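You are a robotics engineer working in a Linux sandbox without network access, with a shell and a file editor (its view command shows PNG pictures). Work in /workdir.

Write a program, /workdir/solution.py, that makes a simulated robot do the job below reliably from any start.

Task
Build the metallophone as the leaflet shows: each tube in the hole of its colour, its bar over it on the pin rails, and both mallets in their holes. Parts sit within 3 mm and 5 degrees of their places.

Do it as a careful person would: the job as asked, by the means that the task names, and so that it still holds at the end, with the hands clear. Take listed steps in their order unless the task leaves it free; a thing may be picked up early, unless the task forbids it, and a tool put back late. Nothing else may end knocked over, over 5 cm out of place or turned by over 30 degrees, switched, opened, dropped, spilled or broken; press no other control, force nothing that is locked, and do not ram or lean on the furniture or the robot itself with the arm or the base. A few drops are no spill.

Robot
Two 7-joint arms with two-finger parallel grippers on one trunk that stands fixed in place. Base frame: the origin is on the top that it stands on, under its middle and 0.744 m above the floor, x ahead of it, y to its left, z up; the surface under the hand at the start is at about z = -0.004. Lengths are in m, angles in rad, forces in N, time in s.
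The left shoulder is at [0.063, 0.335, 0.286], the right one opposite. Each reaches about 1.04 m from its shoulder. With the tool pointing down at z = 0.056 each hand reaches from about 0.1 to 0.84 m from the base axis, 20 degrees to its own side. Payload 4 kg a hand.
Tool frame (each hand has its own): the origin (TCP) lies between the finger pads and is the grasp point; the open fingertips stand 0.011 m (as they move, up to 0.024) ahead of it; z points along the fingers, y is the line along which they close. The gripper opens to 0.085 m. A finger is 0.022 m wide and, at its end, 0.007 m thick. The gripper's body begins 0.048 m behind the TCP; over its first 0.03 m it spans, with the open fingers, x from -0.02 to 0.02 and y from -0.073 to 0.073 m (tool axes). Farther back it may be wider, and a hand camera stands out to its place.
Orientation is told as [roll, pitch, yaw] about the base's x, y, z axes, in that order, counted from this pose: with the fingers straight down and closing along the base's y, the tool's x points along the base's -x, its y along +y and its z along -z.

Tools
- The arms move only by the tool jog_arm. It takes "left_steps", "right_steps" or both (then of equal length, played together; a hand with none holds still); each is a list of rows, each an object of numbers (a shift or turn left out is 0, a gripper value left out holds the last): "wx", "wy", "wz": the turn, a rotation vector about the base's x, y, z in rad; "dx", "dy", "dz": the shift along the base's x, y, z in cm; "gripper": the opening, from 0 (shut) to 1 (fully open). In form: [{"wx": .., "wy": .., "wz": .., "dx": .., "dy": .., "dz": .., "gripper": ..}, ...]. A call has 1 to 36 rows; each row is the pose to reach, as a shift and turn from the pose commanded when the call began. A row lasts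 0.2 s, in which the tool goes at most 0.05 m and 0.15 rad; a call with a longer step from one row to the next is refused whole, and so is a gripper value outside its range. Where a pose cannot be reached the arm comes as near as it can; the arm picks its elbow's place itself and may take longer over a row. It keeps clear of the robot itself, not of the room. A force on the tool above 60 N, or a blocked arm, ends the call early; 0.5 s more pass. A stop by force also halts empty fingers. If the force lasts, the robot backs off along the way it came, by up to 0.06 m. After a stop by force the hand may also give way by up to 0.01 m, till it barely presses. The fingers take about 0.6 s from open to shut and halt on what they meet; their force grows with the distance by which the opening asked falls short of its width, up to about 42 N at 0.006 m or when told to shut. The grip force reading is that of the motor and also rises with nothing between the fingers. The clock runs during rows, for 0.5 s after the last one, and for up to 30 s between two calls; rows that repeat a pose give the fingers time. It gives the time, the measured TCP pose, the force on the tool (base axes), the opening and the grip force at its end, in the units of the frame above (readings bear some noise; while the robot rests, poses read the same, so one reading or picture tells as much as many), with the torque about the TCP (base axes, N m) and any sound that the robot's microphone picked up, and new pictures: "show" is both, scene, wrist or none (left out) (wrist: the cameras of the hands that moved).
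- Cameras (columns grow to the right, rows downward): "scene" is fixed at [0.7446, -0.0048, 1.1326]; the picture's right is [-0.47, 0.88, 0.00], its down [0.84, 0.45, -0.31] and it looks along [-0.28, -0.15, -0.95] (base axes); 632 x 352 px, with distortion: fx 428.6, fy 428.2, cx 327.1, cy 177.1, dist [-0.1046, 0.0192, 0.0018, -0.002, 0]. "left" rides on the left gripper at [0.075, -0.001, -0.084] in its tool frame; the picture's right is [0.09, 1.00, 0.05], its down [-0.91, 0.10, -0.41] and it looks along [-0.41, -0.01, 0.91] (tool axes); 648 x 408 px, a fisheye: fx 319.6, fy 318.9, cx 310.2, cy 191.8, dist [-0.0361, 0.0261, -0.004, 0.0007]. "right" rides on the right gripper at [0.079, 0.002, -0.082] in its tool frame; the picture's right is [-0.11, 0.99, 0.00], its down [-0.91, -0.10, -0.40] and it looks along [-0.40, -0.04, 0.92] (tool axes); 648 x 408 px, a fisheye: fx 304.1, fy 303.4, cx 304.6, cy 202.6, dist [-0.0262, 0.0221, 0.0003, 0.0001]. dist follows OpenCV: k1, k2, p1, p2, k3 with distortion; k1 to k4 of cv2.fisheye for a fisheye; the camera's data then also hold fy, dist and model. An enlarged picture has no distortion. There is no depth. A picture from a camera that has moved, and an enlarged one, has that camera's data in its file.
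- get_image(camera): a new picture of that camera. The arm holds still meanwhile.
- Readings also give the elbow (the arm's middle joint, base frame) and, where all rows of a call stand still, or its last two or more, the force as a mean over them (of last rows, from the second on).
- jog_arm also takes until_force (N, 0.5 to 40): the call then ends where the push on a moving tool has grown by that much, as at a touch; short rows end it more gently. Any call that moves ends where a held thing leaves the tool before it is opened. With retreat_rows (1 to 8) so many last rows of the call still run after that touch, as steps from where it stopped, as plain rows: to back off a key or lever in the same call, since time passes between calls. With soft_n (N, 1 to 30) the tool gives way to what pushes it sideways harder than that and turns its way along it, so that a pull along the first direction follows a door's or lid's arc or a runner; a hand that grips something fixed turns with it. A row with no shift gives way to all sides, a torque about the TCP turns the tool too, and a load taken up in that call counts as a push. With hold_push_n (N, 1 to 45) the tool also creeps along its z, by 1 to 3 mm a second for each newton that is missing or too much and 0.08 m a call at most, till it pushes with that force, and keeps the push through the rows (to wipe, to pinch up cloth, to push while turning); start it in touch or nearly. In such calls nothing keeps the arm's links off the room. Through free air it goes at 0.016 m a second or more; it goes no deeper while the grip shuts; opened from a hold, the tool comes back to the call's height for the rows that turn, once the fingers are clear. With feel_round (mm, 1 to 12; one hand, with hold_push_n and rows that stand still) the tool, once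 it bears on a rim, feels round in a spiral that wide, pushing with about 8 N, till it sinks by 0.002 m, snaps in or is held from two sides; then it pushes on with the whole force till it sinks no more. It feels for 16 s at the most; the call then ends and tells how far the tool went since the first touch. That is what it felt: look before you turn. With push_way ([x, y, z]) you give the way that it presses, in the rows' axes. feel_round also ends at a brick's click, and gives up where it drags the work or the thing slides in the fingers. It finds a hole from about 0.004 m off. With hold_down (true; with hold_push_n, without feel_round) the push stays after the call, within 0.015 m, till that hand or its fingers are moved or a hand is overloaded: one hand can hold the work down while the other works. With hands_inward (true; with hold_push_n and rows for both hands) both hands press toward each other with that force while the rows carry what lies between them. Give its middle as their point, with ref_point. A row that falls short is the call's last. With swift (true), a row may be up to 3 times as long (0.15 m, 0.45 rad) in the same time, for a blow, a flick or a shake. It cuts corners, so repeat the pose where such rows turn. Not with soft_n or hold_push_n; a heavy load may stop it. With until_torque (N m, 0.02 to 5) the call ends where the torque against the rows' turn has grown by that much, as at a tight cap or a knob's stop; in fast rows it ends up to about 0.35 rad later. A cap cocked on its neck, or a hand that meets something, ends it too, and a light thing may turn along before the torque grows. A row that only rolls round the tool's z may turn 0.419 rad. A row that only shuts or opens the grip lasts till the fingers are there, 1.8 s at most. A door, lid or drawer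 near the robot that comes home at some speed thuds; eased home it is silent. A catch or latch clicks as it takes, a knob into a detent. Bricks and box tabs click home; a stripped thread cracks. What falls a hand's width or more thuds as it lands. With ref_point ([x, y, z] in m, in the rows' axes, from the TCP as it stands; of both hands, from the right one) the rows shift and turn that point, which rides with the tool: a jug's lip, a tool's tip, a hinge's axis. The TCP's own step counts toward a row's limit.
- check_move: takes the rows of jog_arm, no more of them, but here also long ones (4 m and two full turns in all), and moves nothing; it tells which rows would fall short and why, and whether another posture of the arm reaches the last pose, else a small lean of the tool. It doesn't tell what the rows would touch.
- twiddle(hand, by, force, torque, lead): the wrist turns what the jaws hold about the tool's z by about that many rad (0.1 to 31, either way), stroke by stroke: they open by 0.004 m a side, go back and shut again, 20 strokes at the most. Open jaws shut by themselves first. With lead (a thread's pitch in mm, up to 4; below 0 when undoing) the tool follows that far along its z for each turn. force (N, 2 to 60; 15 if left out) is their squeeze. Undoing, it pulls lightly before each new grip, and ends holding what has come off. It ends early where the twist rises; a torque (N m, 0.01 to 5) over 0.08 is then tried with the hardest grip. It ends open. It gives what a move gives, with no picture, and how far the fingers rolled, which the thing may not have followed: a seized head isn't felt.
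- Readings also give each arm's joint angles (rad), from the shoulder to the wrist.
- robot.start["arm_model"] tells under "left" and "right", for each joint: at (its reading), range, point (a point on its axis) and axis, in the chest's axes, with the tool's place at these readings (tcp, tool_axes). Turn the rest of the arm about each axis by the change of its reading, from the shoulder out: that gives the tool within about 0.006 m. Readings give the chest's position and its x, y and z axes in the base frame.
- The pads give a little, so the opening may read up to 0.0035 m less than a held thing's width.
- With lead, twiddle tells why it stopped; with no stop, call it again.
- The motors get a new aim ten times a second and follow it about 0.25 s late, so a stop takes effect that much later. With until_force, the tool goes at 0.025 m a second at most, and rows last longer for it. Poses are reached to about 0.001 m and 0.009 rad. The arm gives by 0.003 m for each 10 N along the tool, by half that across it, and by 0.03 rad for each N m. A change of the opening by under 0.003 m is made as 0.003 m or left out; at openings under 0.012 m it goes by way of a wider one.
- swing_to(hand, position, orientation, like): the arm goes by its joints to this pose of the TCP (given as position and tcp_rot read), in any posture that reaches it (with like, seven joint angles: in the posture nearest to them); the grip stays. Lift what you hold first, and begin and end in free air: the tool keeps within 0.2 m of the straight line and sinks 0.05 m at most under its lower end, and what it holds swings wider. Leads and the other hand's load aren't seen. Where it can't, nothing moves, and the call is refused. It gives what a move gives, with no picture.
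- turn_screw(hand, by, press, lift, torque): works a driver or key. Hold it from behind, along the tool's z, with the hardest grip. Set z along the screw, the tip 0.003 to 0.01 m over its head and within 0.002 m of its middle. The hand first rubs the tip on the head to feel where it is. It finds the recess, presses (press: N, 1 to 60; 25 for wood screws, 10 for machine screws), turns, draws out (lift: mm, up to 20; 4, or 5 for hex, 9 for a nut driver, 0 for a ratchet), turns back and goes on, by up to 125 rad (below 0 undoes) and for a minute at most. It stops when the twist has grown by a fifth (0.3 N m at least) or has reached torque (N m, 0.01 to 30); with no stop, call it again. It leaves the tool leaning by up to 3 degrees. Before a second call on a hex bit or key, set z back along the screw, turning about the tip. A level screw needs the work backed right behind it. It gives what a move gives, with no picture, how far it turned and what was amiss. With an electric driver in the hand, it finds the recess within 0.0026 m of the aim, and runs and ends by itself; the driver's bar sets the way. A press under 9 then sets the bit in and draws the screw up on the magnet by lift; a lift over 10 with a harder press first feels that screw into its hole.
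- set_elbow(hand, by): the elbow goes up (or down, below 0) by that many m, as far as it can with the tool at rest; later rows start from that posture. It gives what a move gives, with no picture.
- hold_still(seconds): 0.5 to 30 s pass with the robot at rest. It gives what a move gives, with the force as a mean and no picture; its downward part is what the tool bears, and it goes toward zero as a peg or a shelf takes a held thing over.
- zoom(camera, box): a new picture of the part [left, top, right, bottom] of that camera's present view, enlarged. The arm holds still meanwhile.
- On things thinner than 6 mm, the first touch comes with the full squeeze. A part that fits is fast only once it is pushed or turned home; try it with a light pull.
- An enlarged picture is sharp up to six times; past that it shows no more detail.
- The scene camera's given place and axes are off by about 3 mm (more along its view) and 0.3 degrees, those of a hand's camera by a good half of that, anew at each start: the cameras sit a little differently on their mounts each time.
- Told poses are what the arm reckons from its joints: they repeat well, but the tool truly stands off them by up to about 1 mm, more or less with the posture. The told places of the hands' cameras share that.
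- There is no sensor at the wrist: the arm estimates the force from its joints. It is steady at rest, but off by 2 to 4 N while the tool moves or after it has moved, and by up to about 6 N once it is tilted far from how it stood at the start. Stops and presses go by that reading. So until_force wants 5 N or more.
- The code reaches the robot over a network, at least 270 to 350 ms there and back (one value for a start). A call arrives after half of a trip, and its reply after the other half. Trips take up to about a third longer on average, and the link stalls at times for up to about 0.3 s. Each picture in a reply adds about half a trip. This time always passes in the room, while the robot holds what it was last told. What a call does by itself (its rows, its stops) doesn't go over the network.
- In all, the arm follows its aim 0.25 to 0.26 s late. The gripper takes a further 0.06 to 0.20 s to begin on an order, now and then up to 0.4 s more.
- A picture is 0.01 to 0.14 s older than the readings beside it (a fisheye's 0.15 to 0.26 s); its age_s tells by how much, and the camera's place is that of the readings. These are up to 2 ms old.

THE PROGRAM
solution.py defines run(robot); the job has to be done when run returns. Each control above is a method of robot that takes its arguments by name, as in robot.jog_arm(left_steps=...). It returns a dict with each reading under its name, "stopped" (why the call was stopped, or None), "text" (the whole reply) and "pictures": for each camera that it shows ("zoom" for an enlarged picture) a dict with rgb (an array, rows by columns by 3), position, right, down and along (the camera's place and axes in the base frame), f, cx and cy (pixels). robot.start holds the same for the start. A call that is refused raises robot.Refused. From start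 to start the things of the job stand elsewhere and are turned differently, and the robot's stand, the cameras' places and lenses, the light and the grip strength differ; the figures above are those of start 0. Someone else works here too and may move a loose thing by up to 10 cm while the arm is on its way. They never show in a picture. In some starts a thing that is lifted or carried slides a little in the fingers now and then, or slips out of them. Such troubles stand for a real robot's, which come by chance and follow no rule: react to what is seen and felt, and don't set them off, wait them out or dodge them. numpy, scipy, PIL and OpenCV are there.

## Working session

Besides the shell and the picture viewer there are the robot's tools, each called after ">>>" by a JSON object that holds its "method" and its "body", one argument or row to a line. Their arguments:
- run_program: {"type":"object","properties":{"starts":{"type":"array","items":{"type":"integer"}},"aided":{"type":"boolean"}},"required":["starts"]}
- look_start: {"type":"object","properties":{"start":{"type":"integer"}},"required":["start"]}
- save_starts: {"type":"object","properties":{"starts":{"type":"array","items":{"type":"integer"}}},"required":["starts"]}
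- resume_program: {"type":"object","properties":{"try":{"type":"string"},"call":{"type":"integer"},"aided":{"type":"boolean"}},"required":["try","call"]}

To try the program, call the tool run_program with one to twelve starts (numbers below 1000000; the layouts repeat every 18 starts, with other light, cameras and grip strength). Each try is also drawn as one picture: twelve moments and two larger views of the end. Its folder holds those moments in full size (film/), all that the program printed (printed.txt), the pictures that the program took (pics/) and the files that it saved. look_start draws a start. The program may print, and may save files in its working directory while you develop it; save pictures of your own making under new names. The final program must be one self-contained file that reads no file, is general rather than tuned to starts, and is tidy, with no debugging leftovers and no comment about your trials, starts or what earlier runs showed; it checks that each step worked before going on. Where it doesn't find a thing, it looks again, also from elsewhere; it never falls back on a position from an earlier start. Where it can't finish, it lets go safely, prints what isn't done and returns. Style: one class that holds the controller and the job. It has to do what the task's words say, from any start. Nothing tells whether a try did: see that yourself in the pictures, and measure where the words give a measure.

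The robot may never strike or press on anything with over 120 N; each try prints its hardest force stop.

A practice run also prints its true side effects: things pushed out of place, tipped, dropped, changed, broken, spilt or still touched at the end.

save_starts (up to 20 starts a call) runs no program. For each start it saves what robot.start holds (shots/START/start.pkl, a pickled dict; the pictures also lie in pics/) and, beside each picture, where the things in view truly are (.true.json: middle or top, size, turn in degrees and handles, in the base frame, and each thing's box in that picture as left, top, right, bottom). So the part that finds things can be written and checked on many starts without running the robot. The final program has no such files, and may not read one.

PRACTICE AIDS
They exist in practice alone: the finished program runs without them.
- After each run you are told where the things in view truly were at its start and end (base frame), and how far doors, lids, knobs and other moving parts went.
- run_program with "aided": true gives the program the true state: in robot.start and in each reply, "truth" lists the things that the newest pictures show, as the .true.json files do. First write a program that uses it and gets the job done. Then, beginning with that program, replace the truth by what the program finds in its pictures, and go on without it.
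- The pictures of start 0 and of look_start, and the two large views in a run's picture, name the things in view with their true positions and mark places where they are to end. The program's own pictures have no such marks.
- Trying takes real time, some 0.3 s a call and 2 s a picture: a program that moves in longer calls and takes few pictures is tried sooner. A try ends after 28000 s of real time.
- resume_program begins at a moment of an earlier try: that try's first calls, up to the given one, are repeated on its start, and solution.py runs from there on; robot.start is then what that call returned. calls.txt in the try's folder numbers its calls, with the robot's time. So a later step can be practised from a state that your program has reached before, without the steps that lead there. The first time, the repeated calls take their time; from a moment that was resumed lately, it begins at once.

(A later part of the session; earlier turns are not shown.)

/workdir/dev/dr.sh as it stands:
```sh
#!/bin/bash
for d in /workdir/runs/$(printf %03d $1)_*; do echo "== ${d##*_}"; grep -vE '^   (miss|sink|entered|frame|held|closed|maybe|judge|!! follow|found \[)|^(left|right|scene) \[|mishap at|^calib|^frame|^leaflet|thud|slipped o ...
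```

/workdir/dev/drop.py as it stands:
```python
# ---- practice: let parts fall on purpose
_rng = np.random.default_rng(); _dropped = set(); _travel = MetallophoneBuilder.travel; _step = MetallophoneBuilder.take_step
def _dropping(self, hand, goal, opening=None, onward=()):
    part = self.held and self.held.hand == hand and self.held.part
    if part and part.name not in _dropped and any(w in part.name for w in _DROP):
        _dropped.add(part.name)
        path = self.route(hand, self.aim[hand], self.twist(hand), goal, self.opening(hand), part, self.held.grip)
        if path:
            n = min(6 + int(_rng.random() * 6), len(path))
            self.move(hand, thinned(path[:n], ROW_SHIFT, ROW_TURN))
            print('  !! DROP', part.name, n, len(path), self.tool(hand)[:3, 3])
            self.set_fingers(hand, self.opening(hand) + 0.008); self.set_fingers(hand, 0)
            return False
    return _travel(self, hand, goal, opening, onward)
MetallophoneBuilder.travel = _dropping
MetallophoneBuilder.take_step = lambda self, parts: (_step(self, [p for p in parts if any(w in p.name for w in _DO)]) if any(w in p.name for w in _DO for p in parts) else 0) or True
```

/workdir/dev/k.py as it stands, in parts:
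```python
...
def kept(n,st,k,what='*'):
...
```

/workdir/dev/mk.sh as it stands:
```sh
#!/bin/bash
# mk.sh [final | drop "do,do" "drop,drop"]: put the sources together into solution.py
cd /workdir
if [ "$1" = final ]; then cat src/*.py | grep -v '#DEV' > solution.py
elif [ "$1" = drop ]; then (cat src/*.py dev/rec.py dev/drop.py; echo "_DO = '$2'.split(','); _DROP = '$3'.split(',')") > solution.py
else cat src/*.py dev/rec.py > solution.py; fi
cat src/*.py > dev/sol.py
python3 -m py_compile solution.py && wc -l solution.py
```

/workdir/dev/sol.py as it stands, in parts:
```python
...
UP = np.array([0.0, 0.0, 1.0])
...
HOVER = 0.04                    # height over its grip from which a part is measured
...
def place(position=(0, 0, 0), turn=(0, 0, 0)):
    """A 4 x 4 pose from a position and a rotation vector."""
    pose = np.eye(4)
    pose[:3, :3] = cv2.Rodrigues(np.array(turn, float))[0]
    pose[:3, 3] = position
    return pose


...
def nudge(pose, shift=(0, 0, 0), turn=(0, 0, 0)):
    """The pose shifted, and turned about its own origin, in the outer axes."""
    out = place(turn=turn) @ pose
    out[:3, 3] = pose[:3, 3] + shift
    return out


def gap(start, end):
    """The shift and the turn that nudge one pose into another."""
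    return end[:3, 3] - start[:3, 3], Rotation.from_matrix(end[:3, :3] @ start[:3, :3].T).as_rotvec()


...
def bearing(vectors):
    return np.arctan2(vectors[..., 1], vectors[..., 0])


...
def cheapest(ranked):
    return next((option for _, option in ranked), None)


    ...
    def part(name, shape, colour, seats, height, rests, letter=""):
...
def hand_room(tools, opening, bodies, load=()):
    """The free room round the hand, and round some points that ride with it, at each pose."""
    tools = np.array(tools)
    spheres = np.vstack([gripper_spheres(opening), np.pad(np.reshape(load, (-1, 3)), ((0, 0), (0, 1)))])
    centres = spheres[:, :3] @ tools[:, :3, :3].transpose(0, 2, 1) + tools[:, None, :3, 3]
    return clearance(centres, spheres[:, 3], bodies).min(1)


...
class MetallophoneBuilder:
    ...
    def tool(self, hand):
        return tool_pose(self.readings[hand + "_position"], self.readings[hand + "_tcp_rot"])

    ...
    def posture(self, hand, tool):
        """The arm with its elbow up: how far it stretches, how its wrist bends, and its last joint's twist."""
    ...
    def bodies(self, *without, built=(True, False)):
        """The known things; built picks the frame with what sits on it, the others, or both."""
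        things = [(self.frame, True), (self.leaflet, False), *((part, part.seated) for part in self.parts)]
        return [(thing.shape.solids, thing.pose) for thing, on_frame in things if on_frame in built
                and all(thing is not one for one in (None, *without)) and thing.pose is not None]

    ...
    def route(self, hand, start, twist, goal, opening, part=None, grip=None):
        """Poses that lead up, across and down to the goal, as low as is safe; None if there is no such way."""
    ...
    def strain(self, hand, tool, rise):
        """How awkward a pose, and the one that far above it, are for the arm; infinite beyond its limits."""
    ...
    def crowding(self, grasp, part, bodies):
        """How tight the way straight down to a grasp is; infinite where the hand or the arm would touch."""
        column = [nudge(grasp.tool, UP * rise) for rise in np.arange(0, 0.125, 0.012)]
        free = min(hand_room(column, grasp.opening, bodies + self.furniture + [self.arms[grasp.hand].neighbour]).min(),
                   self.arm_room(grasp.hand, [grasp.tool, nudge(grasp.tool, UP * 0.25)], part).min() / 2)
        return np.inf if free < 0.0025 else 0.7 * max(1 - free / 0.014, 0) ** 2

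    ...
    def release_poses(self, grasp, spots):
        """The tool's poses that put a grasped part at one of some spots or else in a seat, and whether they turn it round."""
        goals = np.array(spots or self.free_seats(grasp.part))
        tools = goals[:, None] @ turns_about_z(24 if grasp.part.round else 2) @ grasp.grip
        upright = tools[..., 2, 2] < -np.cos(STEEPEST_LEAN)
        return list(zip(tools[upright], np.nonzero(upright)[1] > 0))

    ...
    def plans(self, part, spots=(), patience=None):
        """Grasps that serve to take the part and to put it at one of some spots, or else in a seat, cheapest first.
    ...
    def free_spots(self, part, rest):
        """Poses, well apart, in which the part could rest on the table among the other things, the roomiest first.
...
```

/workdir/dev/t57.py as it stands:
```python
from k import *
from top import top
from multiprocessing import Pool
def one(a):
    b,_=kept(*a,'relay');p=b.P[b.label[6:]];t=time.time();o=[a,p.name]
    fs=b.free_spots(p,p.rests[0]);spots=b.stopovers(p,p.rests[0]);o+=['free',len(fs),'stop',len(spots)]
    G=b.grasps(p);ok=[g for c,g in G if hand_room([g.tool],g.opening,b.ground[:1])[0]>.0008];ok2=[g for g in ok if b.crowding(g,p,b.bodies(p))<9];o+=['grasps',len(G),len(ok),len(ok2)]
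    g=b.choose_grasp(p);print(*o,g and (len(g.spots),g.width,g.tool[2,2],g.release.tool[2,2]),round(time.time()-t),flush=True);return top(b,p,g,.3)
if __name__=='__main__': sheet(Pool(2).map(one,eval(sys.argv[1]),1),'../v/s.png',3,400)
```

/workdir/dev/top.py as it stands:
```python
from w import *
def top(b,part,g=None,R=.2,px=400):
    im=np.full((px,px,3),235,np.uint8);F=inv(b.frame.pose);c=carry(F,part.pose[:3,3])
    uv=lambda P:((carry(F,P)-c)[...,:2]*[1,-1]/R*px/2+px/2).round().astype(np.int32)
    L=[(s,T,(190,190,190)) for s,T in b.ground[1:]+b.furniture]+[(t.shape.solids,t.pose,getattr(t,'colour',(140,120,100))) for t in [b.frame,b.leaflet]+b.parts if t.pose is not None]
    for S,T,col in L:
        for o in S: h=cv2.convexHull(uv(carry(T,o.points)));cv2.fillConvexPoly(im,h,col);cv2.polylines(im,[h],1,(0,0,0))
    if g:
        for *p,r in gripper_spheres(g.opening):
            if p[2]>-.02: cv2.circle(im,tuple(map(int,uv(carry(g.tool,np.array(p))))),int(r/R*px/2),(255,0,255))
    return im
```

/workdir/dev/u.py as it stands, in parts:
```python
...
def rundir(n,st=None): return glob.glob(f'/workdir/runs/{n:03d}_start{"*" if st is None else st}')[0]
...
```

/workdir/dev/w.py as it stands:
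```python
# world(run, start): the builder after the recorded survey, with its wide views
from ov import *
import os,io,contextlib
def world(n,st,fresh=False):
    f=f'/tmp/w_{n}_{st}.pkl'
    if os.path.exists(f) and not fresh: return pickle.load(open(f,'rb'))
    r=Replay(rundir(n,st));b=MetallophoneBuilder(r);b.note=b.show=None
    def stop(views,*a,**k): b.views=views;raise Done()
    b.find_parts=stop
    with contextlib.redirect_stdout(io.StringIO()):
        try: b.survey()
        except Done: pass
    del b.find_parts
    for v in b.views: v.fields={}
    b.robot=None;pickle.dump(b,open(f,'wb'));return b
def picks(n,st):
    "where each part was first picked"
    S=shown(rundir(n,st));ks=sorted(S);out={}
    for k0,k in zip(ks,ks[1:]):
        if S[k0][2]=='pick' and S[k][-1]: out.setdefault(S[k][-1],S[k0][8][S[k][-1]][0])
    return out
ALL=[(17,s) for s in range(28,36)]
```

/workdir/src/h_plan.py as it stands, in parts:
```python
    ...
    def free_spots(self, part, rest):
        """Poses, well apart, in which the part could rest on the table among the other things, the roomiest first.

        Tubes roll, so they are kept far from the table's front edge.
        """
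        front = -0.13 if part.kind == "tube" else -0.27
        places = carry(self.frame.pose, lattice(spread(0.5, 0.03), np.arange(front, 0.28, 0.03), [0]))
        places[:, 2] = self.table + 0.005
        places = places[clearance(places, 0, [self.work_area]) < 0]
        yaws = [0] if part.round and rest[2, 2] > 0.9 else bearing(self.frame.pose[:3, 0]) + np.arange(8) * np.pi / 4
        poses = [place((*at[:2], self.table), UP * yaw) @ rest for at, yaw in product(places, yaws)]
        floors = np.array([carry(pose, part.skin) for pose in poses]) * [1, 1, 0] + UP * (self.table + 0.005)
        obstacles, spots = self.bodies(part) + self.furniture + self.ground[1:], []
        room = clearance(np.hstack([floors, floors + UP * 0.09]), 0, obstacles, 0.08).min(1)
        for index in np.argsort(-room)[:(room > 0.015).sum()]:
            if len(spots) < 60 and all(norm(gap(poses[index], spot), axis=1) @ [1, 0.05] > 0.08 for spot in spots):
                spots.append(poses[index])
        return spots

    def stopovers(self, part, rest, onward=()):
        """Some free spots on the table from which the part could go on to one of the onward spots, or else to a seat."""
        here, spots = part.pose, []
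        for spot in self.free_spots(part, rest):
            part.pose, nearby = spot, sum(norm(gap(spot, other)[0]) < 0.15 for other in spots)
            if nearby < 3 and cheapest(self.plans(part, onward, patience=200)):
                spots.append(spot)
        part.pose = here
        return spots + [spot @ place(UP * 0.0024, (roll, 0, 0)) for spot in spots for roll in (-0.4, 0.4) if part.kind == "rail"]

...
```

```bash
cd /workdir/dev; cat > t58.py <<'E'
from k import *
b,_=kept(22,61,234,'relay');p=b.P[b.label[6:]]
fs=b.free_spots(p,p.rests[0]);spots=fs+[s@place(UP*.0024,(r,0,0)) for s in fs for r in(-.4,.4)]
for s in fs:
    here=p.pose;p.pose=s;c=next(b.plans(p,patience=200),(9e9,))[0];p.pose=here
    print((inv(b.frame.pose)@s)[:2,3].round(2),s[:2,3].round(2),round(bearing(s[:3,0]),2),round(c,1))
for c,g in islice(b.plans(p,spots),6):
    hand,over,twist=g.hand,nudge(g.tool,UP*HOVER),b.posture(g.hand,g.tool).twist
    goal=nudge(g.release.tool,UP*.03)
    print(round(c,1),g.release.tool[:3,3].round(2),g.release.tool[:3,2].round(2),bool(b.route(hand,b.aim[hand],b.twist(hand),over,g.opening)),bool(b.route(hand,over,twist,goal,g.width,p,g.grip)))
for t,_ in b.release_poses(g,spots):
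    r=Record(hand=g.hand,tool=t,opening=.011)
    print(t[:3,3].round(2),t[:3,2].round(1),round(b.strain(g.hand,t,.03),1),hand_room([t],.011,b.bodies(p,built=[True])+b.ground).round(3),round(b.crowding(r,p,b.bodies(p,built=[False])),1))
E
python3 t58.py | head -50
```

```text
[-0.   -0.18] [ 0.6  -0.03] -0.77 0.0
[-0.   -0.18] [ 0.6  -0.03] 2.37 0.0
[-0.09 -0.18] [ 0.67 -0.09] -0.77 0.0
[-0.09 -0.18] [ 0.67 -0.09] 2.37 0.0
[ 0.06 -0.12] [ 0.52 -0.03] 2.37 9000000000.0
[ 0.06 -0.12] [ 0.52 -0.03] -0.77 9000000000.0
[0.15 0.12] [ 0.29 -0.14] 2.37 9000000000.0
[0.15 0.12] [ 0.29 -0.14] -0.77 9000000000.0
[0.24 0.12] [ 0.22 -0.08] -0.77 0.3
[0.24 0.12] [ 0.22 -0.08] 2.37 0.3
[0.33 0.12] [ 0.16 -0.02] -0.77 0.5
[0.33 0.12] [ 0.16 -0.02] 2.37 0.5
2.6 [ 0.54 -0.04  0.04] [-0.65 -0.67 -0.37] True True
2.6 [ 0.51 -0.01  0.04] [-0.65 -0.67 -0.37] True True
2.8 [ 0.51 -0.01  0.04] [-0.65 -0.67 -0.37] True True
2.8 [ 0.54 -0.04  0.04] [-0.65 -0.67 -0.37] True True
3.0 [ 0.51 -0.01  0.04] [-0.65 -0.67 -0.37] True True
3.1 [ 0.54 -0.04  0.04] [-0.65 -0.67 -0.37] True True
[ 0.58 -0.02  0.04] [ 0.6  0.7 -0.4] 2.0 [-0.043] 0.2
[ 0.63 -0.04  0.04] [-0.6 -0.7 -0.4] inf [0.025] 0.0
[ 0.63 -0.04  0.04] [-0.6 -0.7 -0.4] inf [0.025] 0.0
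[ 0.58 -0.02  0.04] [ 0.6  0.7 -0.4] 2.0 [-0.043] 0.2
[ 0.65 -0.09  0.04] [ 0.6  0.7 -0.4] inf [-0.043] 0.3
[ 0.69 -0.1   0.04] [-0.6 -0.7 -0.4] inf [0.025] 0.0
[ 0.69 -0.1   0.04] [-0.6 -0.7 -0.4] inf [0.025] 0.0
[ 0.65 -0.09  0.04] [ 0.6  0.7 -0.4] inf [-0.043] 0.3
[ 0.54 -0.04  0.04] [-0.6 -0.7 -0.4] 2.1 [0.025] 0.0
[ 0.5  -0.03  0.04] [ 0.6  0.7 -0.4] 2.2 [-0.043] inf
[ 0.5  -0.03  0.04] [ 0.6  0.7 -0.4] 2.2 [-0.043] inf
[ 0.54 -0.04  0.04] [-0.6 -0.7 -0.4] 2.1 [0.025] 0.0
[ 0.31 -0.15  0.04] [-0.6 -0.7 -0.4] 2.5 [-0.043] 0.0
[ 0.27 -0.14  0.04] [ 0.6  0.7 -0.4] 2.4 [0.025] inf
[ 0.27 -0.14  0.04] [ 0.6  0.7 -0.4] 2.4 [0.025] inf
[ 0.31 -0.15  0.04] [-0.6 -0.7 -0.4] 2.5 [-0.043] 0.0
[ 0.2  -0.07  0.04] [ 0.6  0.7 -0.4] 2.5 [0.025] inf
[ 0.25 -0.08  0.04] [-0.6 -0.7 -0.4] inf [-0.02] inf
[ 0.25 -0.08  0.04] [-0.6 -0.7 -0.4] inf [-0.02] inf
[ 0.2  -0.07  0.04] [ 0.6  0.7 -0.4] 2.5 [0.025] inf
[ 0.14 -0.01  0.04] [ 0.6  0.7 -0.4] 2.9 [0.025] inf
[ 0.18 -0.02  0.04] [-0.6 -0.7 -0.4] inf [0.012] inf
[ 0.18 -0.02  0.04] [-0.6 -0.7 -0.4] inf [0.012] inf
[ 0.14 -0.01  0.04] [ 0.6  0.7 -0.4] 2.9 [0.025] inf
```

```bash
cd /workdir/dev; cat ed.py; python3 - <<'E'
import re
p='/workdir/src/h_plan.py';s=open(p).read()
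s=s.replace("""        for index in np.argsort(-room)[:(room > 0.015).sum()]:
            if len(spots) < 60 and all(norm(gap(poses[index], spot), axis=1) @ [1, 0.05] > 0.08 for spot in spots):
""","""        for apart, index in product((0.08, 0.04), np.argsort(-room)[:(room > 0.015).sum()]):
            if len(spots) < 60 and all(norm(gap(poses[index], spot), axis=1) @ [1, 0.05] > apart for spot in spots):
""")
s=s.replace("if nearby < 3 and cheapest(","if nearby < (20 if part.kind == \"rail\" else 3) and cheapest(")
open(p,'w').write(s)
E
./mk.sh; timeout 550 python3 t57.py "[(22,61,234),(22,66,0)]" 2>&1 | tail; ls $(python3 -c "from ov import *;print(rundir(22,66))")/keep*
```

```text
def sub(f,*pairs):
    s=open('/workdir/src/'+f).read()
    for a,b in zip(pairs[::2],pairs[1::2]):
        assert s.count(a)==1,(f,a,s.count(a))
        s=s.replace(a,b)
    open('/workdir/src/'+f,'w').write(s)
import re,glob
def redef(text,after=None):
    """replace (or add after another) each def in text"""
    ind=re.match(r'\n*( *)',text).group(1)
    for chunk in re.split(r'\n+(?=%sdef )'%ind,text.strip('\n')):
        name=re.match(r' *def (\w+)',chunk).group(1)
        def find(n):
            for f in sorted(glob.glob('/workdir/src/*.py')):
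                s=open(f).read();m=re.search(r'^%sdef %s\(.*\n(?:\n*%s .*\n)+'%(ind,n,ind),s,re.M)
                if m: return f,s,m
        r=find(name)
        if r: f,s,m=r; s=s[:m.start()]+chunk+'\n'+s[m.end():]
        else: f,s,m=find(after); s=s[:m.end()]+('\n' if ind else '\n\n')+chunk+'\n'+s[m.end():]
        open(f,'w').write(s); after=name
def undef(name,ind='    '):
    for f in glob.glob('/workdir/src/*.py'):
        s=open(f).read();open(f,'w').write(re.sub(r'^%sdef %s\(.*\n(?:\n*%s .*\n)+\n*'%(ind,name,ind),'',s,flags=re.M))
1895 solution.py
Traceback (most recent call last):
  File "/workdir/dev/t57.py", line 9, in <module>
    if __name__=='__main__': sheet(Pool(2).map(one,eval(sys.argv[1]),1),'../v/s.png',3,400)
                                   ~~~~~~~~~~~^^^^^^^^^^^^^^^^^^^^^^^^^
ValueError: min() iterable argument is empty
/workdir/runs/022_start66/keep_0130_around.pkl
/workdir/runs/022_start66/keep_0140_examine.pkl
/workdir/runs/022_start66/keep_0225_around.pkl
/workdir/runs/022_start66/keep_0236_examine.pkl
/workdir/runs/022_start66/keep_0335_around.pkl
/workdir/runs/022_start66/keep_0344_examine.pkl
/workdir/runs/022_start66/keep_0396_inspect.pkl
/workdir/runs/022_start66/keep_0448_around.pkl
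/workdir/runs/022_start66/keep_0457_examine.pkl
/workdir/runs/022_start66/keep_0600_examine.pkl
/workdir/runs/022_start66/keep_0735_examine.pkl
/workdir/runs/022_start66/keep_0863_around.pkl
/workdir/runs/022_start66/keep_0916_around.pkl
/workdir/runs/022_start66/keep_0969_around.pkl
/workdir/runs/022_start66/keep_0979_examine.pkl
/workdir/runs/022_start66/keep_1033_around.pkl
/workdir/runs/022_start66/keep_1042_examine.pkl
/workdir/runs/022_start66/keep_1095_around.pkl
/workdir/runs/022_start66/keep_1104_examine.pkl
/workdir/runs/022_start66/keep_1113_examine.pkl
/workdir/runs/022_start66/keep_1165_around.pkl
/workdir/runs/022_start66/keep_1218_around.pkl
/workdir/runs/022_start66/keep_1227_examine.pkl
/workdir/runs/022_start66/keep_1280_around.pkl
/workdir/runs/022_start66/keep_1291_examine.pkl
/workdir/runs/022_start66/keep_1304_examine.pkl
```

```bash
cd /workdir/dev; timeout 550 python3 t57.py "[(22,61,234),(22,61,880)]" 2>&1 | tail -5; ./dr.sh 022 110 70 | tail -50
```

```text
(22, 61, 880) first mallet free 39 stop 13 grasps 2070 1040 313 (13, np.float64(0.00756968393975769), np.float64(-0.999999999997999), np.float64(-0.9971694522063587)) 86
(22, 61, 234) first rail free 20 stop 42 grasps 56 56 44 (42, np.float64(0.0049743637318407675), np.float64(-0.9999974889849987), np.float64(-0.36685758331181967)) 97
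   found blue bar (np.float64(0.72), ([-0.3039,  0.0426, -0.0821]), np.float64(1.0))
   found purple bar (np.float64(0.8), ([ 0.3495, -0.0642, -0.0823]), np.float64(1.0))
   found pink bar (np.float64(0.82), ([ 0.3605, -0.1221, -0.0823]), np.float64(1.0))
   found first mallet (np.float64(0.65), ([0.0897, 0.1576, 0.0918]), np.float64(1.0))
   found second mallet (np.float64(0.65), ([0.0351, 0.1727, 0.0918]), np.float64(1.0))
red tube right 100.2 67
   pick 0.73 [0.8, 0.8, 0.3] [-1, 0, -6]
orange tube left 174.7 93
   pick 0.78 [0.6, 0.3, 0.7] [0, 0, 2]
yellow tube left 228.7 120
   pick 0.80 [0.8, 0.5, 0.6] [0, 0, -8]
green tube left 283.9 148
   pick 0.72 [-0.1, 0.5, 0.2] [0, 0, 0]
teal tube right 324.7 171
   pick 0.80 [0.4, 1.1, 0.6] [0, 0, 1]
blue tube right 371.6 198
   pick 0.87 [0.6, 1.1, 0.5] [0, 0, -9]
purple tube right 403.4 219
   pick 0.85 [0.2, 0.3, 0.0] [0, 0, 3]
pink tube right 435.1 241
   pick 0.82 [0.5, 0.5, 0.5] [0, 0, -3]
first rail right 486.0 273
   pick 0.77 [-0.2, 0.4, 0.1] [0, 0, 1]
second rail right 557.2 318
   pick 0.66 [0.6, 0.9, 0.2] [0, 0, -4]
second rail: it has turned in the fingers
red bar right 613.0 351
   pick 0.69 [-0.0, 0.1, -0.0] [0, 0, -1]
orange bar right 652.7 373
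   pick 0.77 [-0.0, 0.9, -0.1] [0, 0, 3]
yellow bar right 684.0 394
   pick 0.86 [0.0, -1.0, 0.1] [0, 0, 5]
green bar right 713.0 413
   pick 0.88 [0.1, 0.9, -0.0] [0, 0, 0]
teal bar right 740.0 430
   pick 0.88 [-0.3, 0.4, 0.1] [0, 0, 0]
blue bar right 766.9 447
   pick 0.92 [0.1, 0.9, -0.3] [0, 0, 1]
purple bar right 796.5 465
   pick 0.89 [0.0, 0.5, -0.3] [0, 0, -1]
pink bar right 825.7 482
   pick 0.89 [0.4, -0.5, -0.0] [0, 0, 0]
second mallet right 873.2 511
   pick 0.76 [0.8, 0.5, 0.1] [-1, 12, -1]
   lean 12 1.82 [13, 12, 10, 14] [-0.  -0.4 -0.2] [-6.5 10.   0. ]
first mallet right 928.0 550
   pick 0.65 [0.0, 0.1, 0.0] [-4, 1, 0]
   lean 0 1.85 [0, 0, -2, 0] [-0.  -0.3 -0.3] [-1.1 -1.9 -0. ]
The metallophone is built.
real 1029 cpu 146 calls 612
```

```bash
cd /workdir; cat src/g_survey.py
```

```text
    # ------------------------------------------------------------ finding the things

    @staticmethod
    def ring_colours(views, shape, pose):
        colours = np.hstack([colours_at(view, shape, pose).reshape(8, -1, 3) for view in views])
        return np.ma.median(np.ma.masked_invalid(colours), 1).filled(0)

    def frame_in(self, view):
        """Search one picture for the frame. Gives the score, pose and size of the best match."""
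        best = (-1, None, None)
        for size in (0.94, 0.98, 1.02, 1.06):
            shape = frame_shape(size)
            rings = Record(**{**vars(shape), "drawn": []})
            rows = search([view], rings, (place((0.45, 0, 0)), 0.35, 0.5), [FRAME_HEIGHT * size - 0.005],
                          yaws=np.arange(0, np.pi, 0.04), count=2)
            for (_, row), holes_off, flip in product(rows, range(-2, 3), (0, np.pi)):
                pose = row @ place((holes_off * HOLE_PITCH * size, 0, 0), (0, 0, flip))
                score, pose = best_of([view], shape, pose, slides(0.003, 0.0015, 0.02, 0.01), slack=0.002)
                seen = self.ring_colours([view], shape, pose)
                score = (score + np.mean([likeness(*pair) for pair in zip(seen, COLOURS.values())])) / 2
                if score > best[0]:
                    best = (score, pose, size)
        return best

    def find_frame(self):
        """Look for the frame with a hand's camera: where the fixed camera suggests, then elsewhere."""
        suggested = self.frame_in(self.overview())[1][:3, 3]
        for spot in (suggested, *lattice([0.45], [-0.15, 0.15, -0.4, 0.4], [FRAME_HEIGHT])):
            hand = self.hands_near(spot)[0]
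            self.look_down_on(hand, spot, np.clip(self.twist(hand), -2.3, 2.3))
            score, pose, size = self.frame_in(self.look(hand))
            print('frame',hand,score,pose[:3,3],size)#DEV
            if score > 0.42:
                self.size, self.frame = size, Record(shape=frame_shape(size), pose=pose)
                return True
        return False

    def shift_frame(self, pose):
        for part in self.parts:
            if part.seated:
                part.pose = pose @ inv(self.frame.pose) @ part.pose
        self.frame.pose = pose

    def level_frame(self):
        """The frame's pose without the small errors of height and tilt that the last picture left in it."""
        return place((*self.frame.pose[:2, 3], self.table + FRAME_HEIGHT * self.size), UP * bearing(self.frame.pose[:3, 0]))

    def assembly(self, parts):
        """The frame, the rim of its top face and some of the parts that sit on it, as one shape."""
        shape, seated = self.frame.shape, [solid(carry(part.seat, one.points)) for part in parts for one in part.shape.drawn]
        return make_shape(1, shape.drawn + seated, shape.marks + [shape.drawn[0].points[4:]])

    def follow_frame(self, views):
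        """Find the frame, with what sits on it, after it may have been moved."""
        old, whole = self.level_frame(), self.assembly([part for part in self.parts if part.seated and part.kind != "mallet"])
        found = search(views, whole, (old, 0.14, 0.14), [old[2, 3]], yaws=spread(0.7, 0.02), count=1)
        found += search(views, whole, (old, 0.14, 0.14), [old[2, 3] + 0.015], yaws=spread(0.7, 0.02), count=1)
        guesses = [old] + [best_of(views, whole, nudge(pose, UP * (old[2, 3] - pose[2, 3])),
                                   slides(0.012, 0.002, 0.02, 0.01), slack=0.002, spacing=0.008)[1] for _, pose in found]
        poses = [fit(views, whole, guess, LEVEL, reach=0.003, spacing=0.003) for guess in guesses]
        score, pose = max(((agreement(views, whole, [pose])[0], pose) for pose in poses), key=first_item)
        self.note('!! follow', score, gap(old, pose))#DEV
        if score > 0.3:
            self.shift_frame(pose)

    def hands_near(self, spot):
        return sorted(HANDS, key=lambda hand: norm(self.arms[hand].shoulder - spot))

    def fly_over(self, closely=False):
        """Pictures of the whole table from both hands and the fixed camera, and enlarged ones of the frame."""
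        wide, close = [], []
        middle = self.frame.pose[:3, 3]
        ends = carry(self.frame.pose, np.array([[0.33, 0, -0.08], [-0.33, 0, -0.08]]))
        corners = carry(self.frame.pose, self.frame.shape.drawn[0].points)
        for hand in self.hands_near(middle):
            end, way = ends[np.argmax(ends[:, 1] * self.arms[hand].shoulder[1])], np.sign(self.twist(hand))
            for target, twist, lean in ((end, 2.3, 0), (middle, 2.3, 0.4), (middle, 0.8, -0.3), (end, -0.6, 0),
                                        (middle, -0.8, 0), (middle, -2.3, 0)):
                self.look_down_on(hand, target, way * twist, lean=lean)
                wide.append(self.look(hand))
                if closely:
                    close.append(self.look(hand, corners))
        wide.append(self.overview())
        return wide, close + [self.look("scene", corners)] if closely else []

    def calibrate(self, views):
        """Work out the frame's pose and size, and how the cameras truly sit, from views of the frame."""
        shape, rough = self.frame.shape, self.frame.pose
        spots = lattice(HOLES_X, [-0.05, 0.05], [0]) * self.size
        sightings = []
        for view in map(self.corrected, views):
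            _, pose = best_of([view], shape, rough, slides(0.014, 0.002, 0.01, 0.01, 0.012), slack=0.002, spacing=0.008)
            pose = fit([view], shape, pose, np.diag([0.005] * 3 + [0.004, 0.004, 0.02]), reach=0.0025)
            print(view.camera,agreement([view], shape, [pose]),pose[:3,3]-rough[:3,3])#DEV
            if agreement([view], shape, [pose])[0] > 0.4:
                shown = in_sight(view, carry(pose, spots))
                sightings.append((view, spots[shown], carry(inv(view.pose) @ pose, spots[shown])))

        def unpacked(unknowns):
            errors = {name: place(*(six.reshape(2, 3) * MOUNT_ERRORS[name in HANDS]))
                      for name, six in zip(self.cameras, unknowns[5:].reshape(-1, 6))}
            return nudge(rough, unknowns[:3] / 1000, UP * unknowns[3] / 1000), 1 + unknowns[4] / 1000, errors

        def misses(unknowns):
            pose, growth, errors = unpacked(unknowns)
            out = [unknowns[5:]]
            for view, points, seen in sightings:
                expected = carry(inv(view.told @ errors[view.camera]) @ pose, points * growth)
                out.append((unit(expected) * norm(seen, axis=1)[:, None] - seen).ravel() / 0.0008)
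            return np.concatenate(out)

        sol = least_squares(misses, np.zeros(23), loss="soft_l1")
        pose, growth, errors = unpacked(sol.x)
        print('calib',sol.x.round(1),(sol.fun[18:].std()*.8).round(2),abs(sol.fun[18:]*.8).max().round(2))#DEV
        self.size *= growth
        self.frame = Record(shape=frame_shape(self.size), pose=pose)
        self.table = pose[2, 3] - FRAME_HEIGHT * self.size
        for name, camera in self.cameras.items():
            camera.error = errors[name]
        return all(sum(view.camera == hand for view, _, _ in sightings) >= 3 for hand in HANDS)

    def balance_colours(self, views):
        """Take each camera's colour cast from the rings on the frame."""
        for name, camera in self.cameras.items():
            own = [self.corrected(view) for view in views if view.camera == name]
            seen = self.ring_colours(own, self.frame.shape, self.frame.pose)
            if seen.any(1).all():
                camera.balance *= np.mean(list(COLOURS.values()), 0) / seen.mean(0)
        for view in views:
            self.corrected(view)

    def find_leaflet(self, views):
        """The leaflet is the tallest thing to keep clear of. Any straight edge behind the frame may be its foot."""
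        edge, behind = make_shape(1, [], [rectangle(0.2, 0.0005)], level=0.002), (self.frame.pose @ place((0, 0.22, 0)), 0.7, 0.2)
        edges = search(views, edge, behind, [self.table], yaws=spread(0.6, 0.02), others=self.bodies(), count=16)
        along, tried = lattice(spread(0.12, 0.006), spread(0.004, 0.004), [0]), []
        for (_, foot), size in product(edges, 1 + spread(0.12, 0.02)):
            changes = np.pad(along @ foot[:3, :3].T, ((0, 0), (0, 3)))
            tried.append((*best_of(views, leaflet_shape(size), foot, changes, slack=0.003, spacing=0.03), size))
        best = 0.3
        for _, pose, size in sorted(tried, key=lambda one: -one[0])[:6]:
            shape = leaflet_shape(size)
            pose = fit(views, shape, pose, LEVEL, reach=0.006, spacing=0.01)
            score = agreement(views, shape, [pose], self.bodies(self.leaflet), 0.001, 0.01)[0]
            if score > best:
                best, self.leaflet = score, Record(shape=shape, pose=pose)
        if self.leaflet: print('leaflet',best,self.leaflet.shape.level/.13,(inv(self.frame.pose)@self.leaflet.pose)[:3,3],gap(self.frame.pose,self.leaflet.pose)[1])#DEV

    def evidence(self, views, part, pose):
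        """How well the pictures show the part at a pose, by its edges and its colour (0 to 1)."""
        others, alike, weight = self.bodies(part), 0.0, 1.0
        rivals = COLOURS.values() if part.colour in COLOURS.values() else [part.colour]
        for view in views:
            colours = colours_at(view, part.shape, pose, others)
            colours = colours[np.isfinite(colours[:, 0])]
            if len(colours):
                trust = len(colours) * sharpness(view, pose)
                own, *each = (likeness(np.median(colours, 0), colour) for colour in (part.colour, *rivals))
                alike, weight = alike + trust * own * own / max(each), weight + trust
        edges = completeness(views, part.shape, pose, 2 if part.round else 0, others)
        self.dbg=(round(edges,2),round(alike/weight,2))#DEV
        return np.cbrt(edges ** 2 * alike / weight)

    def sightings(self, views, part, rest, area, floors=(0,), count=4):
        """Poses, well apart, at which the part may rest in an area, on the table or so high over it."""
        attitude, upright = nudge(rest, -rest[:3, 3]), abs(rest[2, 2]) > 0.9
        radius = norm(carry(attitude, part.skin)[:, :2], axis=1).max()
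        yaws = [0] if part.round and upright else np.arange(0, np.pi * (2 - upright), 0.005 / radius)
        kept = []
        for _, pose in search(views, part.shape, area, np.add(floors, self.table + rest[2, 3]), part.colour,
                              attitude, yaws, self.bodies(part), 3 * count):
            if all(norm(gap(pose, other)[0][:2]) > 0.015 for other in kept) and self.plausibility(part, pose) > 0.02:
                kept.append(pose)
        return kept[:count]

    def plausibility(self, part, pose):
        """From 1 down to 0 as the part would sink into the table or another thing, save into the frame's holes."""
        core = np.vstack([part.core, part.shape.solids[0].points])
        core, radii = carry(pose, core), -clearance(core, 0, [(part.shape.solids, np.eye(4))])
        frame, *others = [(solids[:1], at) for solids, at in self.bodies(part)] + self.ground[:1]
        holes = carry(self.frame.pose, np.mean(self.frame.shape.marks, 1))
        outside = norm(core[:, None, :2] - holes[:, :2], axis=2).min(1) > 0.013 * self.size
        depth = min(*clearance(core, radii, others), *clearance(core, radii, [frame])[outside], 0)
        return 1 / (1 + (depth / 0.004) ** 6)

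    def find_parts(self, views):
        """Share out what the pictures show among the laid-out parts, so that no two claim the same thing."""
        found, spots, claims = [], [], {}
        for row, part in enumerate(self.parts):
            for pose in self.sightings(views, part, part.laid_out, (self.frame.pose, 0.65, 0.35)):
                pose = fit(views, part.shape, pose, LEVEL, self.bodies(), 0.003, 0.002)
                found.append((self.evidence(views, part, pose), row, letter_upright(views, part, pose)))
        for score, row, pose in sorted(found, key=lambda one: -one[0]):
            core = carry(pose, self.parts[row].skin * 0.6)
            if score > FAINT and clearance(core, 0, self.bodies()).min() > 0:
                same = [spot for spot, body in enumerate(spots) if clearance(core, 0, [body]).min() < 0]
                claims.setdefault((row, same[0] if same else len(spots)), (score, pose))
                spots += [] if same else [(self.parts[row].shape.solids, pose)]
        scores = np.zeros((len(self.parts), len(spots)))
        for cell, (score, _) in claims.items():
            scores[cell] = score
        self.scores=scores#DEV
        for cell in zip(*linear_sum_assignment(-scores ** 3)):
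            if cell in claims:
                self.parts[cell[0]].score, self.parts[cell[0]].pose = claims[cell]
        print('   found', [round(float(p.score),2) for p in self.parts])#DEV

    def settle(self, views, part, guess):
        """The evidence and the pose of a part that lies anyhow, about as guessed or turned end for end."""
        middle, others = carry(guess, part.skin).mean(0), self.bodies(part)
        sharpest = sorted(views, key=lambda view: -sharpness(view, guess) * len(outline(view, part.shape, guess, others, 0.01)[0]))
        guesses = [guess] + [place(middle, UP * np.pi) @ place(-middle) @ guess] * bool(abs(guess[2, 2]) < 0.7)
        poses = [explore(sharpest[:5], part.shape, one, in_axes(one, part.unrest), others)[1] for one in guesses]
        score, pose = max(((self.evidence(views, part, pose) * self.plausibility(part, pose), pose) for pose in poses),
                          key=first_item)
        return score, letter_upright(views, part, pose)

    def relocate(self, views, part):
        """Search the pictures for a part that fell or was moved: first near its last place, at later tries all over."""
        frame, near = self.level_frame(), part.last_seen is not None and part.searches < 3
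        table = (place((*part.last_seen[:2], 0)), 0.35, 0.35) if near else (frame, 0.8, 0.5)
        levels = ((table, [0]), ((frame, 0.2, 0.1), FRAME_HEIGHT * self.size + np.arange(0, 0.04, 0.008)),
                  (table, [0.006, 0.012, 0.018, 0.025]))
        rounds = [(part.laid_out, table)] * (part.kind in ("bar", "mallet"))
        rounds += [(rest, *level) for level in levels for rest in part.rests]
        best = (FAINT, part.pose)
        for guesses in chain((self.sightings(views, part, *where) for where in rounds), [self.free_seats(part)]):
            for guess in guesses:
                score, pose = self.settle(views, part, guess)
                doubts = sum(norm(pose[:3, 3] - spot) < 0.008 for spot in part.doubted)
                print('   maybe %.2f' % score, [float(x) for x in self.dbg], doubts, pose[:3, 3].round(3), pose[2, 2].round(2))#DEV
                best = max(best, (score * 0.8 ** doubts, pose), key=first_item)
            if best[0] > CLEAR:
                break
        part.score, part.pose = best
        print('   found', part.name, round(part.score, 2), None if part.pose is None else (part.pose[:3, 3], part.pose[2, :3]))#DEV

    def look_around(self):
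        """Look the whole table over again, and find what has been moved or is lost."""
        views, _ = self.fly_over()
        for middle in lattice([-0.5, 0, 0.5], [-0.17, 0.1, 0.37], [-FRAME_HEIGHT]):
            views.append(self.look("scene", carry(self.frame.pose, rectangle(0.25, 0.135, middle))))
        self.keep('around', views)#DEV
        self.follow_frame(views)
        for part in sorted((part for part in self.parts if not part.seated), key=lambda part: part.pose is None):
            if part.pose is not None:
                if self.evidence(views, part, part.pose) > 0.85 * part.score:
                    continue
                part.last_seen = part.pose[:3, 3]
                score, pose = self.settle(views, part, part.pose)
                self.note('moved? ' + part.name, score, gap(part.pose, pose))#DEV
                if score > SURE:
                    part.score, part.pose, part.disturbed = score, pose, True
                    continue
            part.disturbed = True
            self.relocate(views, part)

    def close_ups(self, parts):
        """Enlarged pictures of some parts from three sides."""
        spots = np.vstack([carry(part.pose, part.skin) for part in parts])
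        middle, views = spots.mean(0), []
        hand = self.hands_near(middle)[0]
        for twist in np.array([2.0, 0.0, -2.0]) * np.sign(self.twist(hand)):
            self.look_down_on(hand, middle, twist)
            views.append(self.look(hand, np.vstack([spots, circle(0.08, middle)])))
        return views

    def examine(self, part):
        """Make sure from close by what a disturbed part is and how it lies; it may even have fallen into its seat."""
        views = self.close_ups([part])
        self.keep('examine ' + part.name, views); old = part.pose#DEV
        score, part.pose = self.settle(views, part, part.pose)
        self.note('examine', score, gap(old, part.pose)); self.show(views[-1], 'examine')#DEV
        self.confirm(part, score > SURE, "what was taken for it is something else")
        self.judge(views, part, SURE)

    def confirm(self, part, condition, trouble):
        """Unless the condition holds, the part is not as it was thought to be, and has to be looked for."""
        if not condition:
            part.last_seen, part.pose = part.pose[:3, 3], None
            part.doubted.append(part.last_seen)
            raise Mishap(trouble)

    def furnish(self):
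        """The table, the racks under the bars and the block that holds the mallets."""
        self.ground = [([block(2, 2, -0.1, 0)], place(UP * self.table))]
        rack = [block(0.07, 0.04, 0, 0.005), *(block(0.025, 0.04, 0, RACK_HEIGHT * self.size, (x, 0)) for x in (-0.046, 0.046))]
        balls = [part.pose[:2, 3] for part in self.parts 
                 if part.kind == "mallet" and part.pose is not None and part.pose[2, 2] > 0.9 and not part.seated]
        for part in self.parts:
            if part.kind == "bar" and part.pose is not None and abs(part.pose[2, 3] - self.table - part.laid_out[2, 3]) < 0.003:
                self.ground.append((rack, nudge(part.pose, UP * (self.table - part.pose[2, 3]))))
        if balls:
            stand = place((*np.mean(balls, 0), self.table), UP * np.arctan2(*(balls[-1] - balls[0])[::-1]))
            self.furniture.append(([block(0.06, 0.031, 0, 0.042 * self.size)], stand))

    def survey(self):
        """Find the frame, calibrate the cameras on it and find all other things. Gives whether that worked."""
        if not self.find_frame():
            return False
        wide, close = self.fly_over(closely=True)
        if not all(self.calibrate(close) for _ in range(2)):
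            return False
        self.balance_colours(wide)
        self.find_leaflet(wide)
        self.parts = make_parts(self.size)
        self.find_parts(wide)
        self.furnish()
        corners = np.vstack([carry(pose, solids[0].points) for solids, pose in self.bodies(self.leaflet)]) * [1, 1, 0]
        self.work_area = [solid(np.vstack([corners - UP, corners + UP]))], np.eye(4)
        return True
```

```bash
cd /workdir/dev; ./mk.sh; cat sum.sh; timeout 560 python3 t43.py x 2>&1 | tail -22 | cut -c1-200
```

```text
1895 solution.py
#!/bin/bash
# sum.sh RUN [width]: the notable lines of each try
for d in /workdir/runs/$(printf %03d $1)_*; do echo "== ${d##*_}"; grep -E '!!|^[a-z]+ [a-z]+: |CRASH|Error|File "|Not done|is built|^real' $d/printed.txt | grep -v 'mishap at' | cut -c1-${2:-130} | head -${3:-25}; done
(17, 28) 48 pink bar 1.53 r p-0.2 r0.27 d0
(17, 29) 83 first rail 4.34 r p-0.4 r0.36 d0; yellow bar 1.29 l p-0.4 r0.00 d7
(17, 30) 56 first rail 1.98 r p-0.0 r-0.36 d0
(17, 31) 42 first rail 1.69 r p0.0 r-0.36 d0
(17, 32) 55 pink tube 1.26 r p-0.4 r-0.00 d4
(17, 33) 41 orange bar 1.63 r p-0.4 r-0.00 d7
(17, 34) 38 second rail 1.52 r p-0.0 r-0.27 d0
(17, 35) 45 second rail 1.48 r p-0.0 r0.27 d0; teal bar 1.21 r p-0.2 r0.09 d4; blue bar 1.81 r p-0.4 r0.27 d0
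```

>>> {"method": "run_program", "body": {
  "starts": [72,73,77,81]
}}

```text
start 72: the program ran to its end; ended at 1032 s after 589 calls; force stops 0; side effects: none; picture: runs/023_start72/film.png
truly, at the start (base frame, m): red resonator tube middle [0.521, -0.355, 0.037], turned 132.0 degrees; red tone bar middle [0.139, 0.148, 0.011], turned -147.0 degrees; orange resonator tube middle [0.072, 0.057, 0.032], turned 102.0 degrees; orange tone bar middle [0.292, 0.245, 0.011], turned -150.0 degrees; yellow resonator tube middle [0.601, -0.414, 0.028], turned 108.0 degrees; yellow tone bar middle [0.731, -0.352, 0.011], turned -120.0 degrees; green resonator tube middle [0.559, -0.311, 0.026], turned 99.0 degrees; green tone bar middle [0.774, -0.309, 0.011], turned 55.0 degrees; teal resonator tube middle [0.137, -0.118, 0.023], turned 106.0 degrees; teal tone bar middle [0.193, 0.177, 0.011], turned -153.0 degrees; blue resonator tube middle [0.142, 0.019, 0.02], turned 104.0 degrees; blue tone bar middle [0.246, 0.211, 0.011], turned -163.0 degrees; purple resonator tube middle [0.195, -0.054, 0.017], turned 119.0 degrees; purple tone bar middle [0.816, -0.261, 0.011], turned 36.0 degrees; pink resonator tube middle [0.666, -0.509, 0.016], turned 125.0 degrees; pink tone bar middle [0.692, -0.395, 0.011], turned 49.0 degrees
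truly, at the end (base frame, m): red resonator tube middle [0.511, -0.231, 0.065], turned 133.0 degrees; red tone bar middle [0.51, -0.231, 0.118], turned 135.0 degrees; orange resonator tube middle [0.484, -0.205, 0.069], turned 29.0 degrees; orange tone bar middle [0.484, -0.205, 0.118], turned 135.0 degrees; yellow resonator tube middle [0.458, -0.179, 0.073], turned 135.0 degrees; yellow tone bar middle [0.458, -0.179, 0.118], turned 135.0 degrees; green resonator tube middle [0.432, -0.152, 0.075], turned 134.0 degrees; green tone bar middle [0.432, -0.152, 0.118], turned 135.0 degrees; teal resonator tube middle [0.405, -0.126, 0.078], turned 61.0 degrees; teal tone bar middle [0.406, -0.126, 0.118], turned 135.0 degrees; blue resonator tube middle [0.38, -0.1, 0.081], turned 44.0 degrees; blue tone bar middle [0.38, -0.1, 0.118], turned 135.0 degrees; purple resonator tube middle [0.353, -0.074, 0.084], turned 135.0 degrees; purple tone bar middle [0.354, -0.072, 0.118], turned 135.0 degrees; pink resonator tube middle [0.327, -0.047, 0.085], turned -174.0 degrees; pink tone bar middle [0.328, -0.047, 0.118], turned 135.0 degrees

start 73: the program ran to its end; ended at 954 s after 590 calls; force stops 0; side effects: none; picture: runs/023_start73/film.png
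truly, at the start (base frame, m): red resonator tube middle [0.196, -0.159, 0.04], turned 100.0 degrees; red tone bar middle [0.774, -0.348, 0.015], turned 53.0 degrees; orange resonator tube middle [0.203, 0.025, 0.036], turned 127.0 degrees; orange tone bar middle [0.736, -0.39, 0.015], turned -136.0 degrees; yellow resonator tube middle [0.027, 0.077, 0.032], turned 126.0 degrees; yellow tone bar middle [0.254, 0.15, 0.015], turned 38.0 degrees; green resonator tube middle [0.176, -0.08, 0.03], turned 134.0 degrees; green tone bar middle [0.21, 0.114, 0.015], turned 40.0 degrees; teal resonator tube middle [0.593, -0.359, 0.027], turned 151.0 degrees; teal tone bar middle [0.338, 0.244, 0.015], turned -137.0 degrees; blue resonator tube middle [0.752, -0.506, 0.024], turned 137.0 degrees; blue tone bar middle [0.817, -0.312, 0.015], turned 53.0 degrees; purple resonator tube middle [0.539, -0.446, 0.021], turned 133.0 degrees; purple tone bar middle [0.297, 0.195, 0.015], turned 47.0 degrees; pink resonator tube middle [0.604, -0.481, 0.02], turned 114.0 degrees; pink tone bar middle [0.686, -0.432, 0.015], turned -130.0 degrees
truly, at the end (base frame, m): red resonator tube middle [0.538, -0.261, 0.068], turned 39.0 degrees; red tone bar middle [0.539, -0.261, 0.122], turned 132.0 degrees; orange resonator tube middle [0.513, -0.233, 0.073], turned 53.0 degrees; orange tone bar middle [0.514, -0.233, 0.122], turned 132.0 degrees; yellow resonator tube middle [0.489, -0.205, 0.077], turned 39.0 degrees; yellow tone bar middle [0.49, -0.206, 0.122], turned 132.0 degrees; green resonator tube middle [0.464, -0.178, 0.079], turned 75.0 degrees; green tone bar middle [0.465, -0.178, 0.122], turned 132.0 degrees; teal resonator tube middle [0.439, -0.15, 0.082],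 turned -177.0 degrees; teal tone bar middle [0.441, -0.15, 0.122], turned 132.0 degrees; blue resonator tube middle [0.415, -0.122, 0.085], turned 168.0 degrees; blue tone bar middle [0.416, -0.123, 0.122], turned 132.0 degrees; purple resonator tube middle [0.39, -0.095, 0.088], turned -168.0 degrees; purple tone bar middle [0.391, -0.095, 0.122], turned 132.0 degrees; pink resonator tube middle [0.365, -0.067, 0.089], turned 178.0 degrees; pink tone bar middle [0.367, -0.067, 0.122], turned 132.0 degrees

start 77: the program ran to its end; ended at 1053 s after 598 calls; force stops 0; side effects: none; picture: runs/023_start77/film.png
truly, at the start (base frame, m): red resonator tube middle [0.581, -0.419, 0.034], turned 122.0 degrees; red tone bar middle [0.24, 0.15, 0.009], turned 26.0 degrees; orange resonator tube middle [0.509, -0.39, 0.03], turned 112.0 degrees; orange tone bar middle [0.732, -0.3, 0.009], turned 22.0 degrees; yellow resonator tube middle [0.128, -0.032, 0.026], turned 124.0 degrees; yellow tone bar middle [0.401, 0.204, 0.009], turned 27.0 degrees; green resonator tube middle [0.222, -0.122, 0.024], turned 150.0 degrees; green tone bar middle [0.688, -0.333, 0.009], turned -150.0 degrees; teal resonator tube middle [0.087, 0.069, 0.021], turned 175.0 degrees; teal tone bar middle [0.291, 0.17, 0.009], turned 30.0 degrees; blue resonator tube middle [0.705, -0.514, 0.018], turned 143.0 degrees; blue tone bar middle [0.634, -0.357, 0.009], turned -154.0 degrees; purple resonator tube middle [0.64, -0.474, 0.015], turned 111.0 degrees; purple tone bar middle [0.348, 0.189, 0.009], turned -144.0 degrees; pink resonator tube middle [0.171, -0.076, 0.014], turned 150.0 degrees; pink tone bar middle [0.787, -0.263, 0.009], turned 46.0 degrees
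truly, at the end (base frame, m): red resonator tube middle [0.532, -0.248, 0.062], turned 138.0 degrees; red tone bar middle [0.533, -0.247, 0.114], turned 129.0 degrees; orange resonator tube middle [0.51, -0.219, 0.066], turned 128.0 degrees; orange tone bar middle [0.51, -0.219, 0.114], turned 130.0 degrees; yellow resonator tube middle [0.487, -0.192, 0.07], turned 64.0 degrees; yellow tone bar middle [0.487, -0.191, 0.114], turned 129.0 degrees; green resonator tube middle [0.464, -0.164, 0.072], turned 151.0 degrees; green tone bar middle [0.464, -0.163, 0.114], turned 129.0 degrees; teal resonator tube middle [0.441, -0.135, 0.075], turned 99.0 degrees; teal tone bar middle [0.441, -0.134, 0.114], turned 129.0 degrees; blue tone bar middle [0.417, -0.106, 0.114], turned 130.0 degrees; purple resonator tube middle [0.394, -0.079, 0.081], turned 170.0 degrees; purple tone bar middle [0.395, -0.079, 0.114], turned 129.0 degrees; pink resonator tube middle [0.371, -0.051, 0.082], turned 165.0 degrees; pink tone bar middle [0.372, -0.051, 0.114], turned 130.0 degrees; pin rail middle [0.483, -0.124, 0.109], turned 132.0 degrees

start 81: the program ran to its end; ended at 1097 s after 613 calls; force stops 0; side effects: none; picture: runs/023_start81/film.png
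truly, at the start (base frame, m): red resonator tube middle [0.116, -0.051, 0.041], turned 109.0 degrees; red tone bar middle [0.328, 0.151, 0.013], turned -147.0 degrees; orange resonator tube middle [0.105, 0.085, 0.036], turned 100.0 degrees; orange tone bar middle [0.649, -0.469, 0.013], turned 21.0 degrees; yellow resonator tube middle [0.529, -0.661, 0.032], turned 88.0 degrees; yellow tone bar middle [0.189, 0.059, 0.013], turned 34.0 degrees; green resonator tube middle [0.06, -0.062, 0.03], turned 125.0 degrees; green tone bar middle [0.708, -0.458, 0.013], turned 23.0 degrees; teal resonator tube middle [0.469, -0.603, 0.027], turned 106.0 degrees; teal tone bar middle [0.277, 0.115, 0.013], turned -139.0 degrees; blue resonator tube middle [0.395, -0.553, 0.024], turned 84.0 degrees; blue tone bar middle [0.237, 0.086, 0.013], turned -145.0 degrees; purple resonator tube middle [0.253, -0.039, 0.021], turned 107.0 degrees; purple tone bar middle [0.595, -0.491, 0.013], turned 17.0 degrees; pink resonator tube middle [0.468, -0.501, 0.02], turned 125.0 degrees; pink tone bar middle [0.539, -0.5, 0.013], turned -153.0 degrees
truly, at the end (base frame, m): red resonator tube middle [0.443, -0.353, 0.07], turned 6.0 degrees; red tone bar middle [0.444, -0.352, 0.125], turned 120.0 degrees; orange resonator tube middle [0.424, -0.319, 0.075], turned -15.0 degrees; orange tone bar middle [0.424, -0.319, 0.125], turned 120.0 degrees; yellow resonator tube middle [0.405, -0.286, 0.079], turned 117.0 degrees; yellow tone bar middle [0.405, -0.286, 0.125], turned 120.0 degrees; green resonator tube middle [0.385, -0.253, 0.081], turned -131.0 degrees; green tone bar middle [0.386, -0.253, 0.125], turned 120.0 degrees; teal resonator tube middle [0.367, -0.22, 0.084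], turned 120.0 degrees; teal tone bar middle [0.367, -0.22, 0.125], turned 120.0 degrees; blue resonator tube middle [0.348, -0.187, 0.087], turned 143.0 degrees; blue tone bar middle [0.348, -0.186, 0.125], turned 120.0 degrees; purple resonator tube middle [0.328, -0.153, 0.09], turned 120.0 degrees; purple tone bar middle [0.328, -0.153, 0.125], turned 121.0 degrees; pink resonator tube middle [0.309, -0.121, 0.091], turned 151.0 degrees; pink tone bar middle [0.309, -0.12, 0.125], turned 120.0 degrees
```

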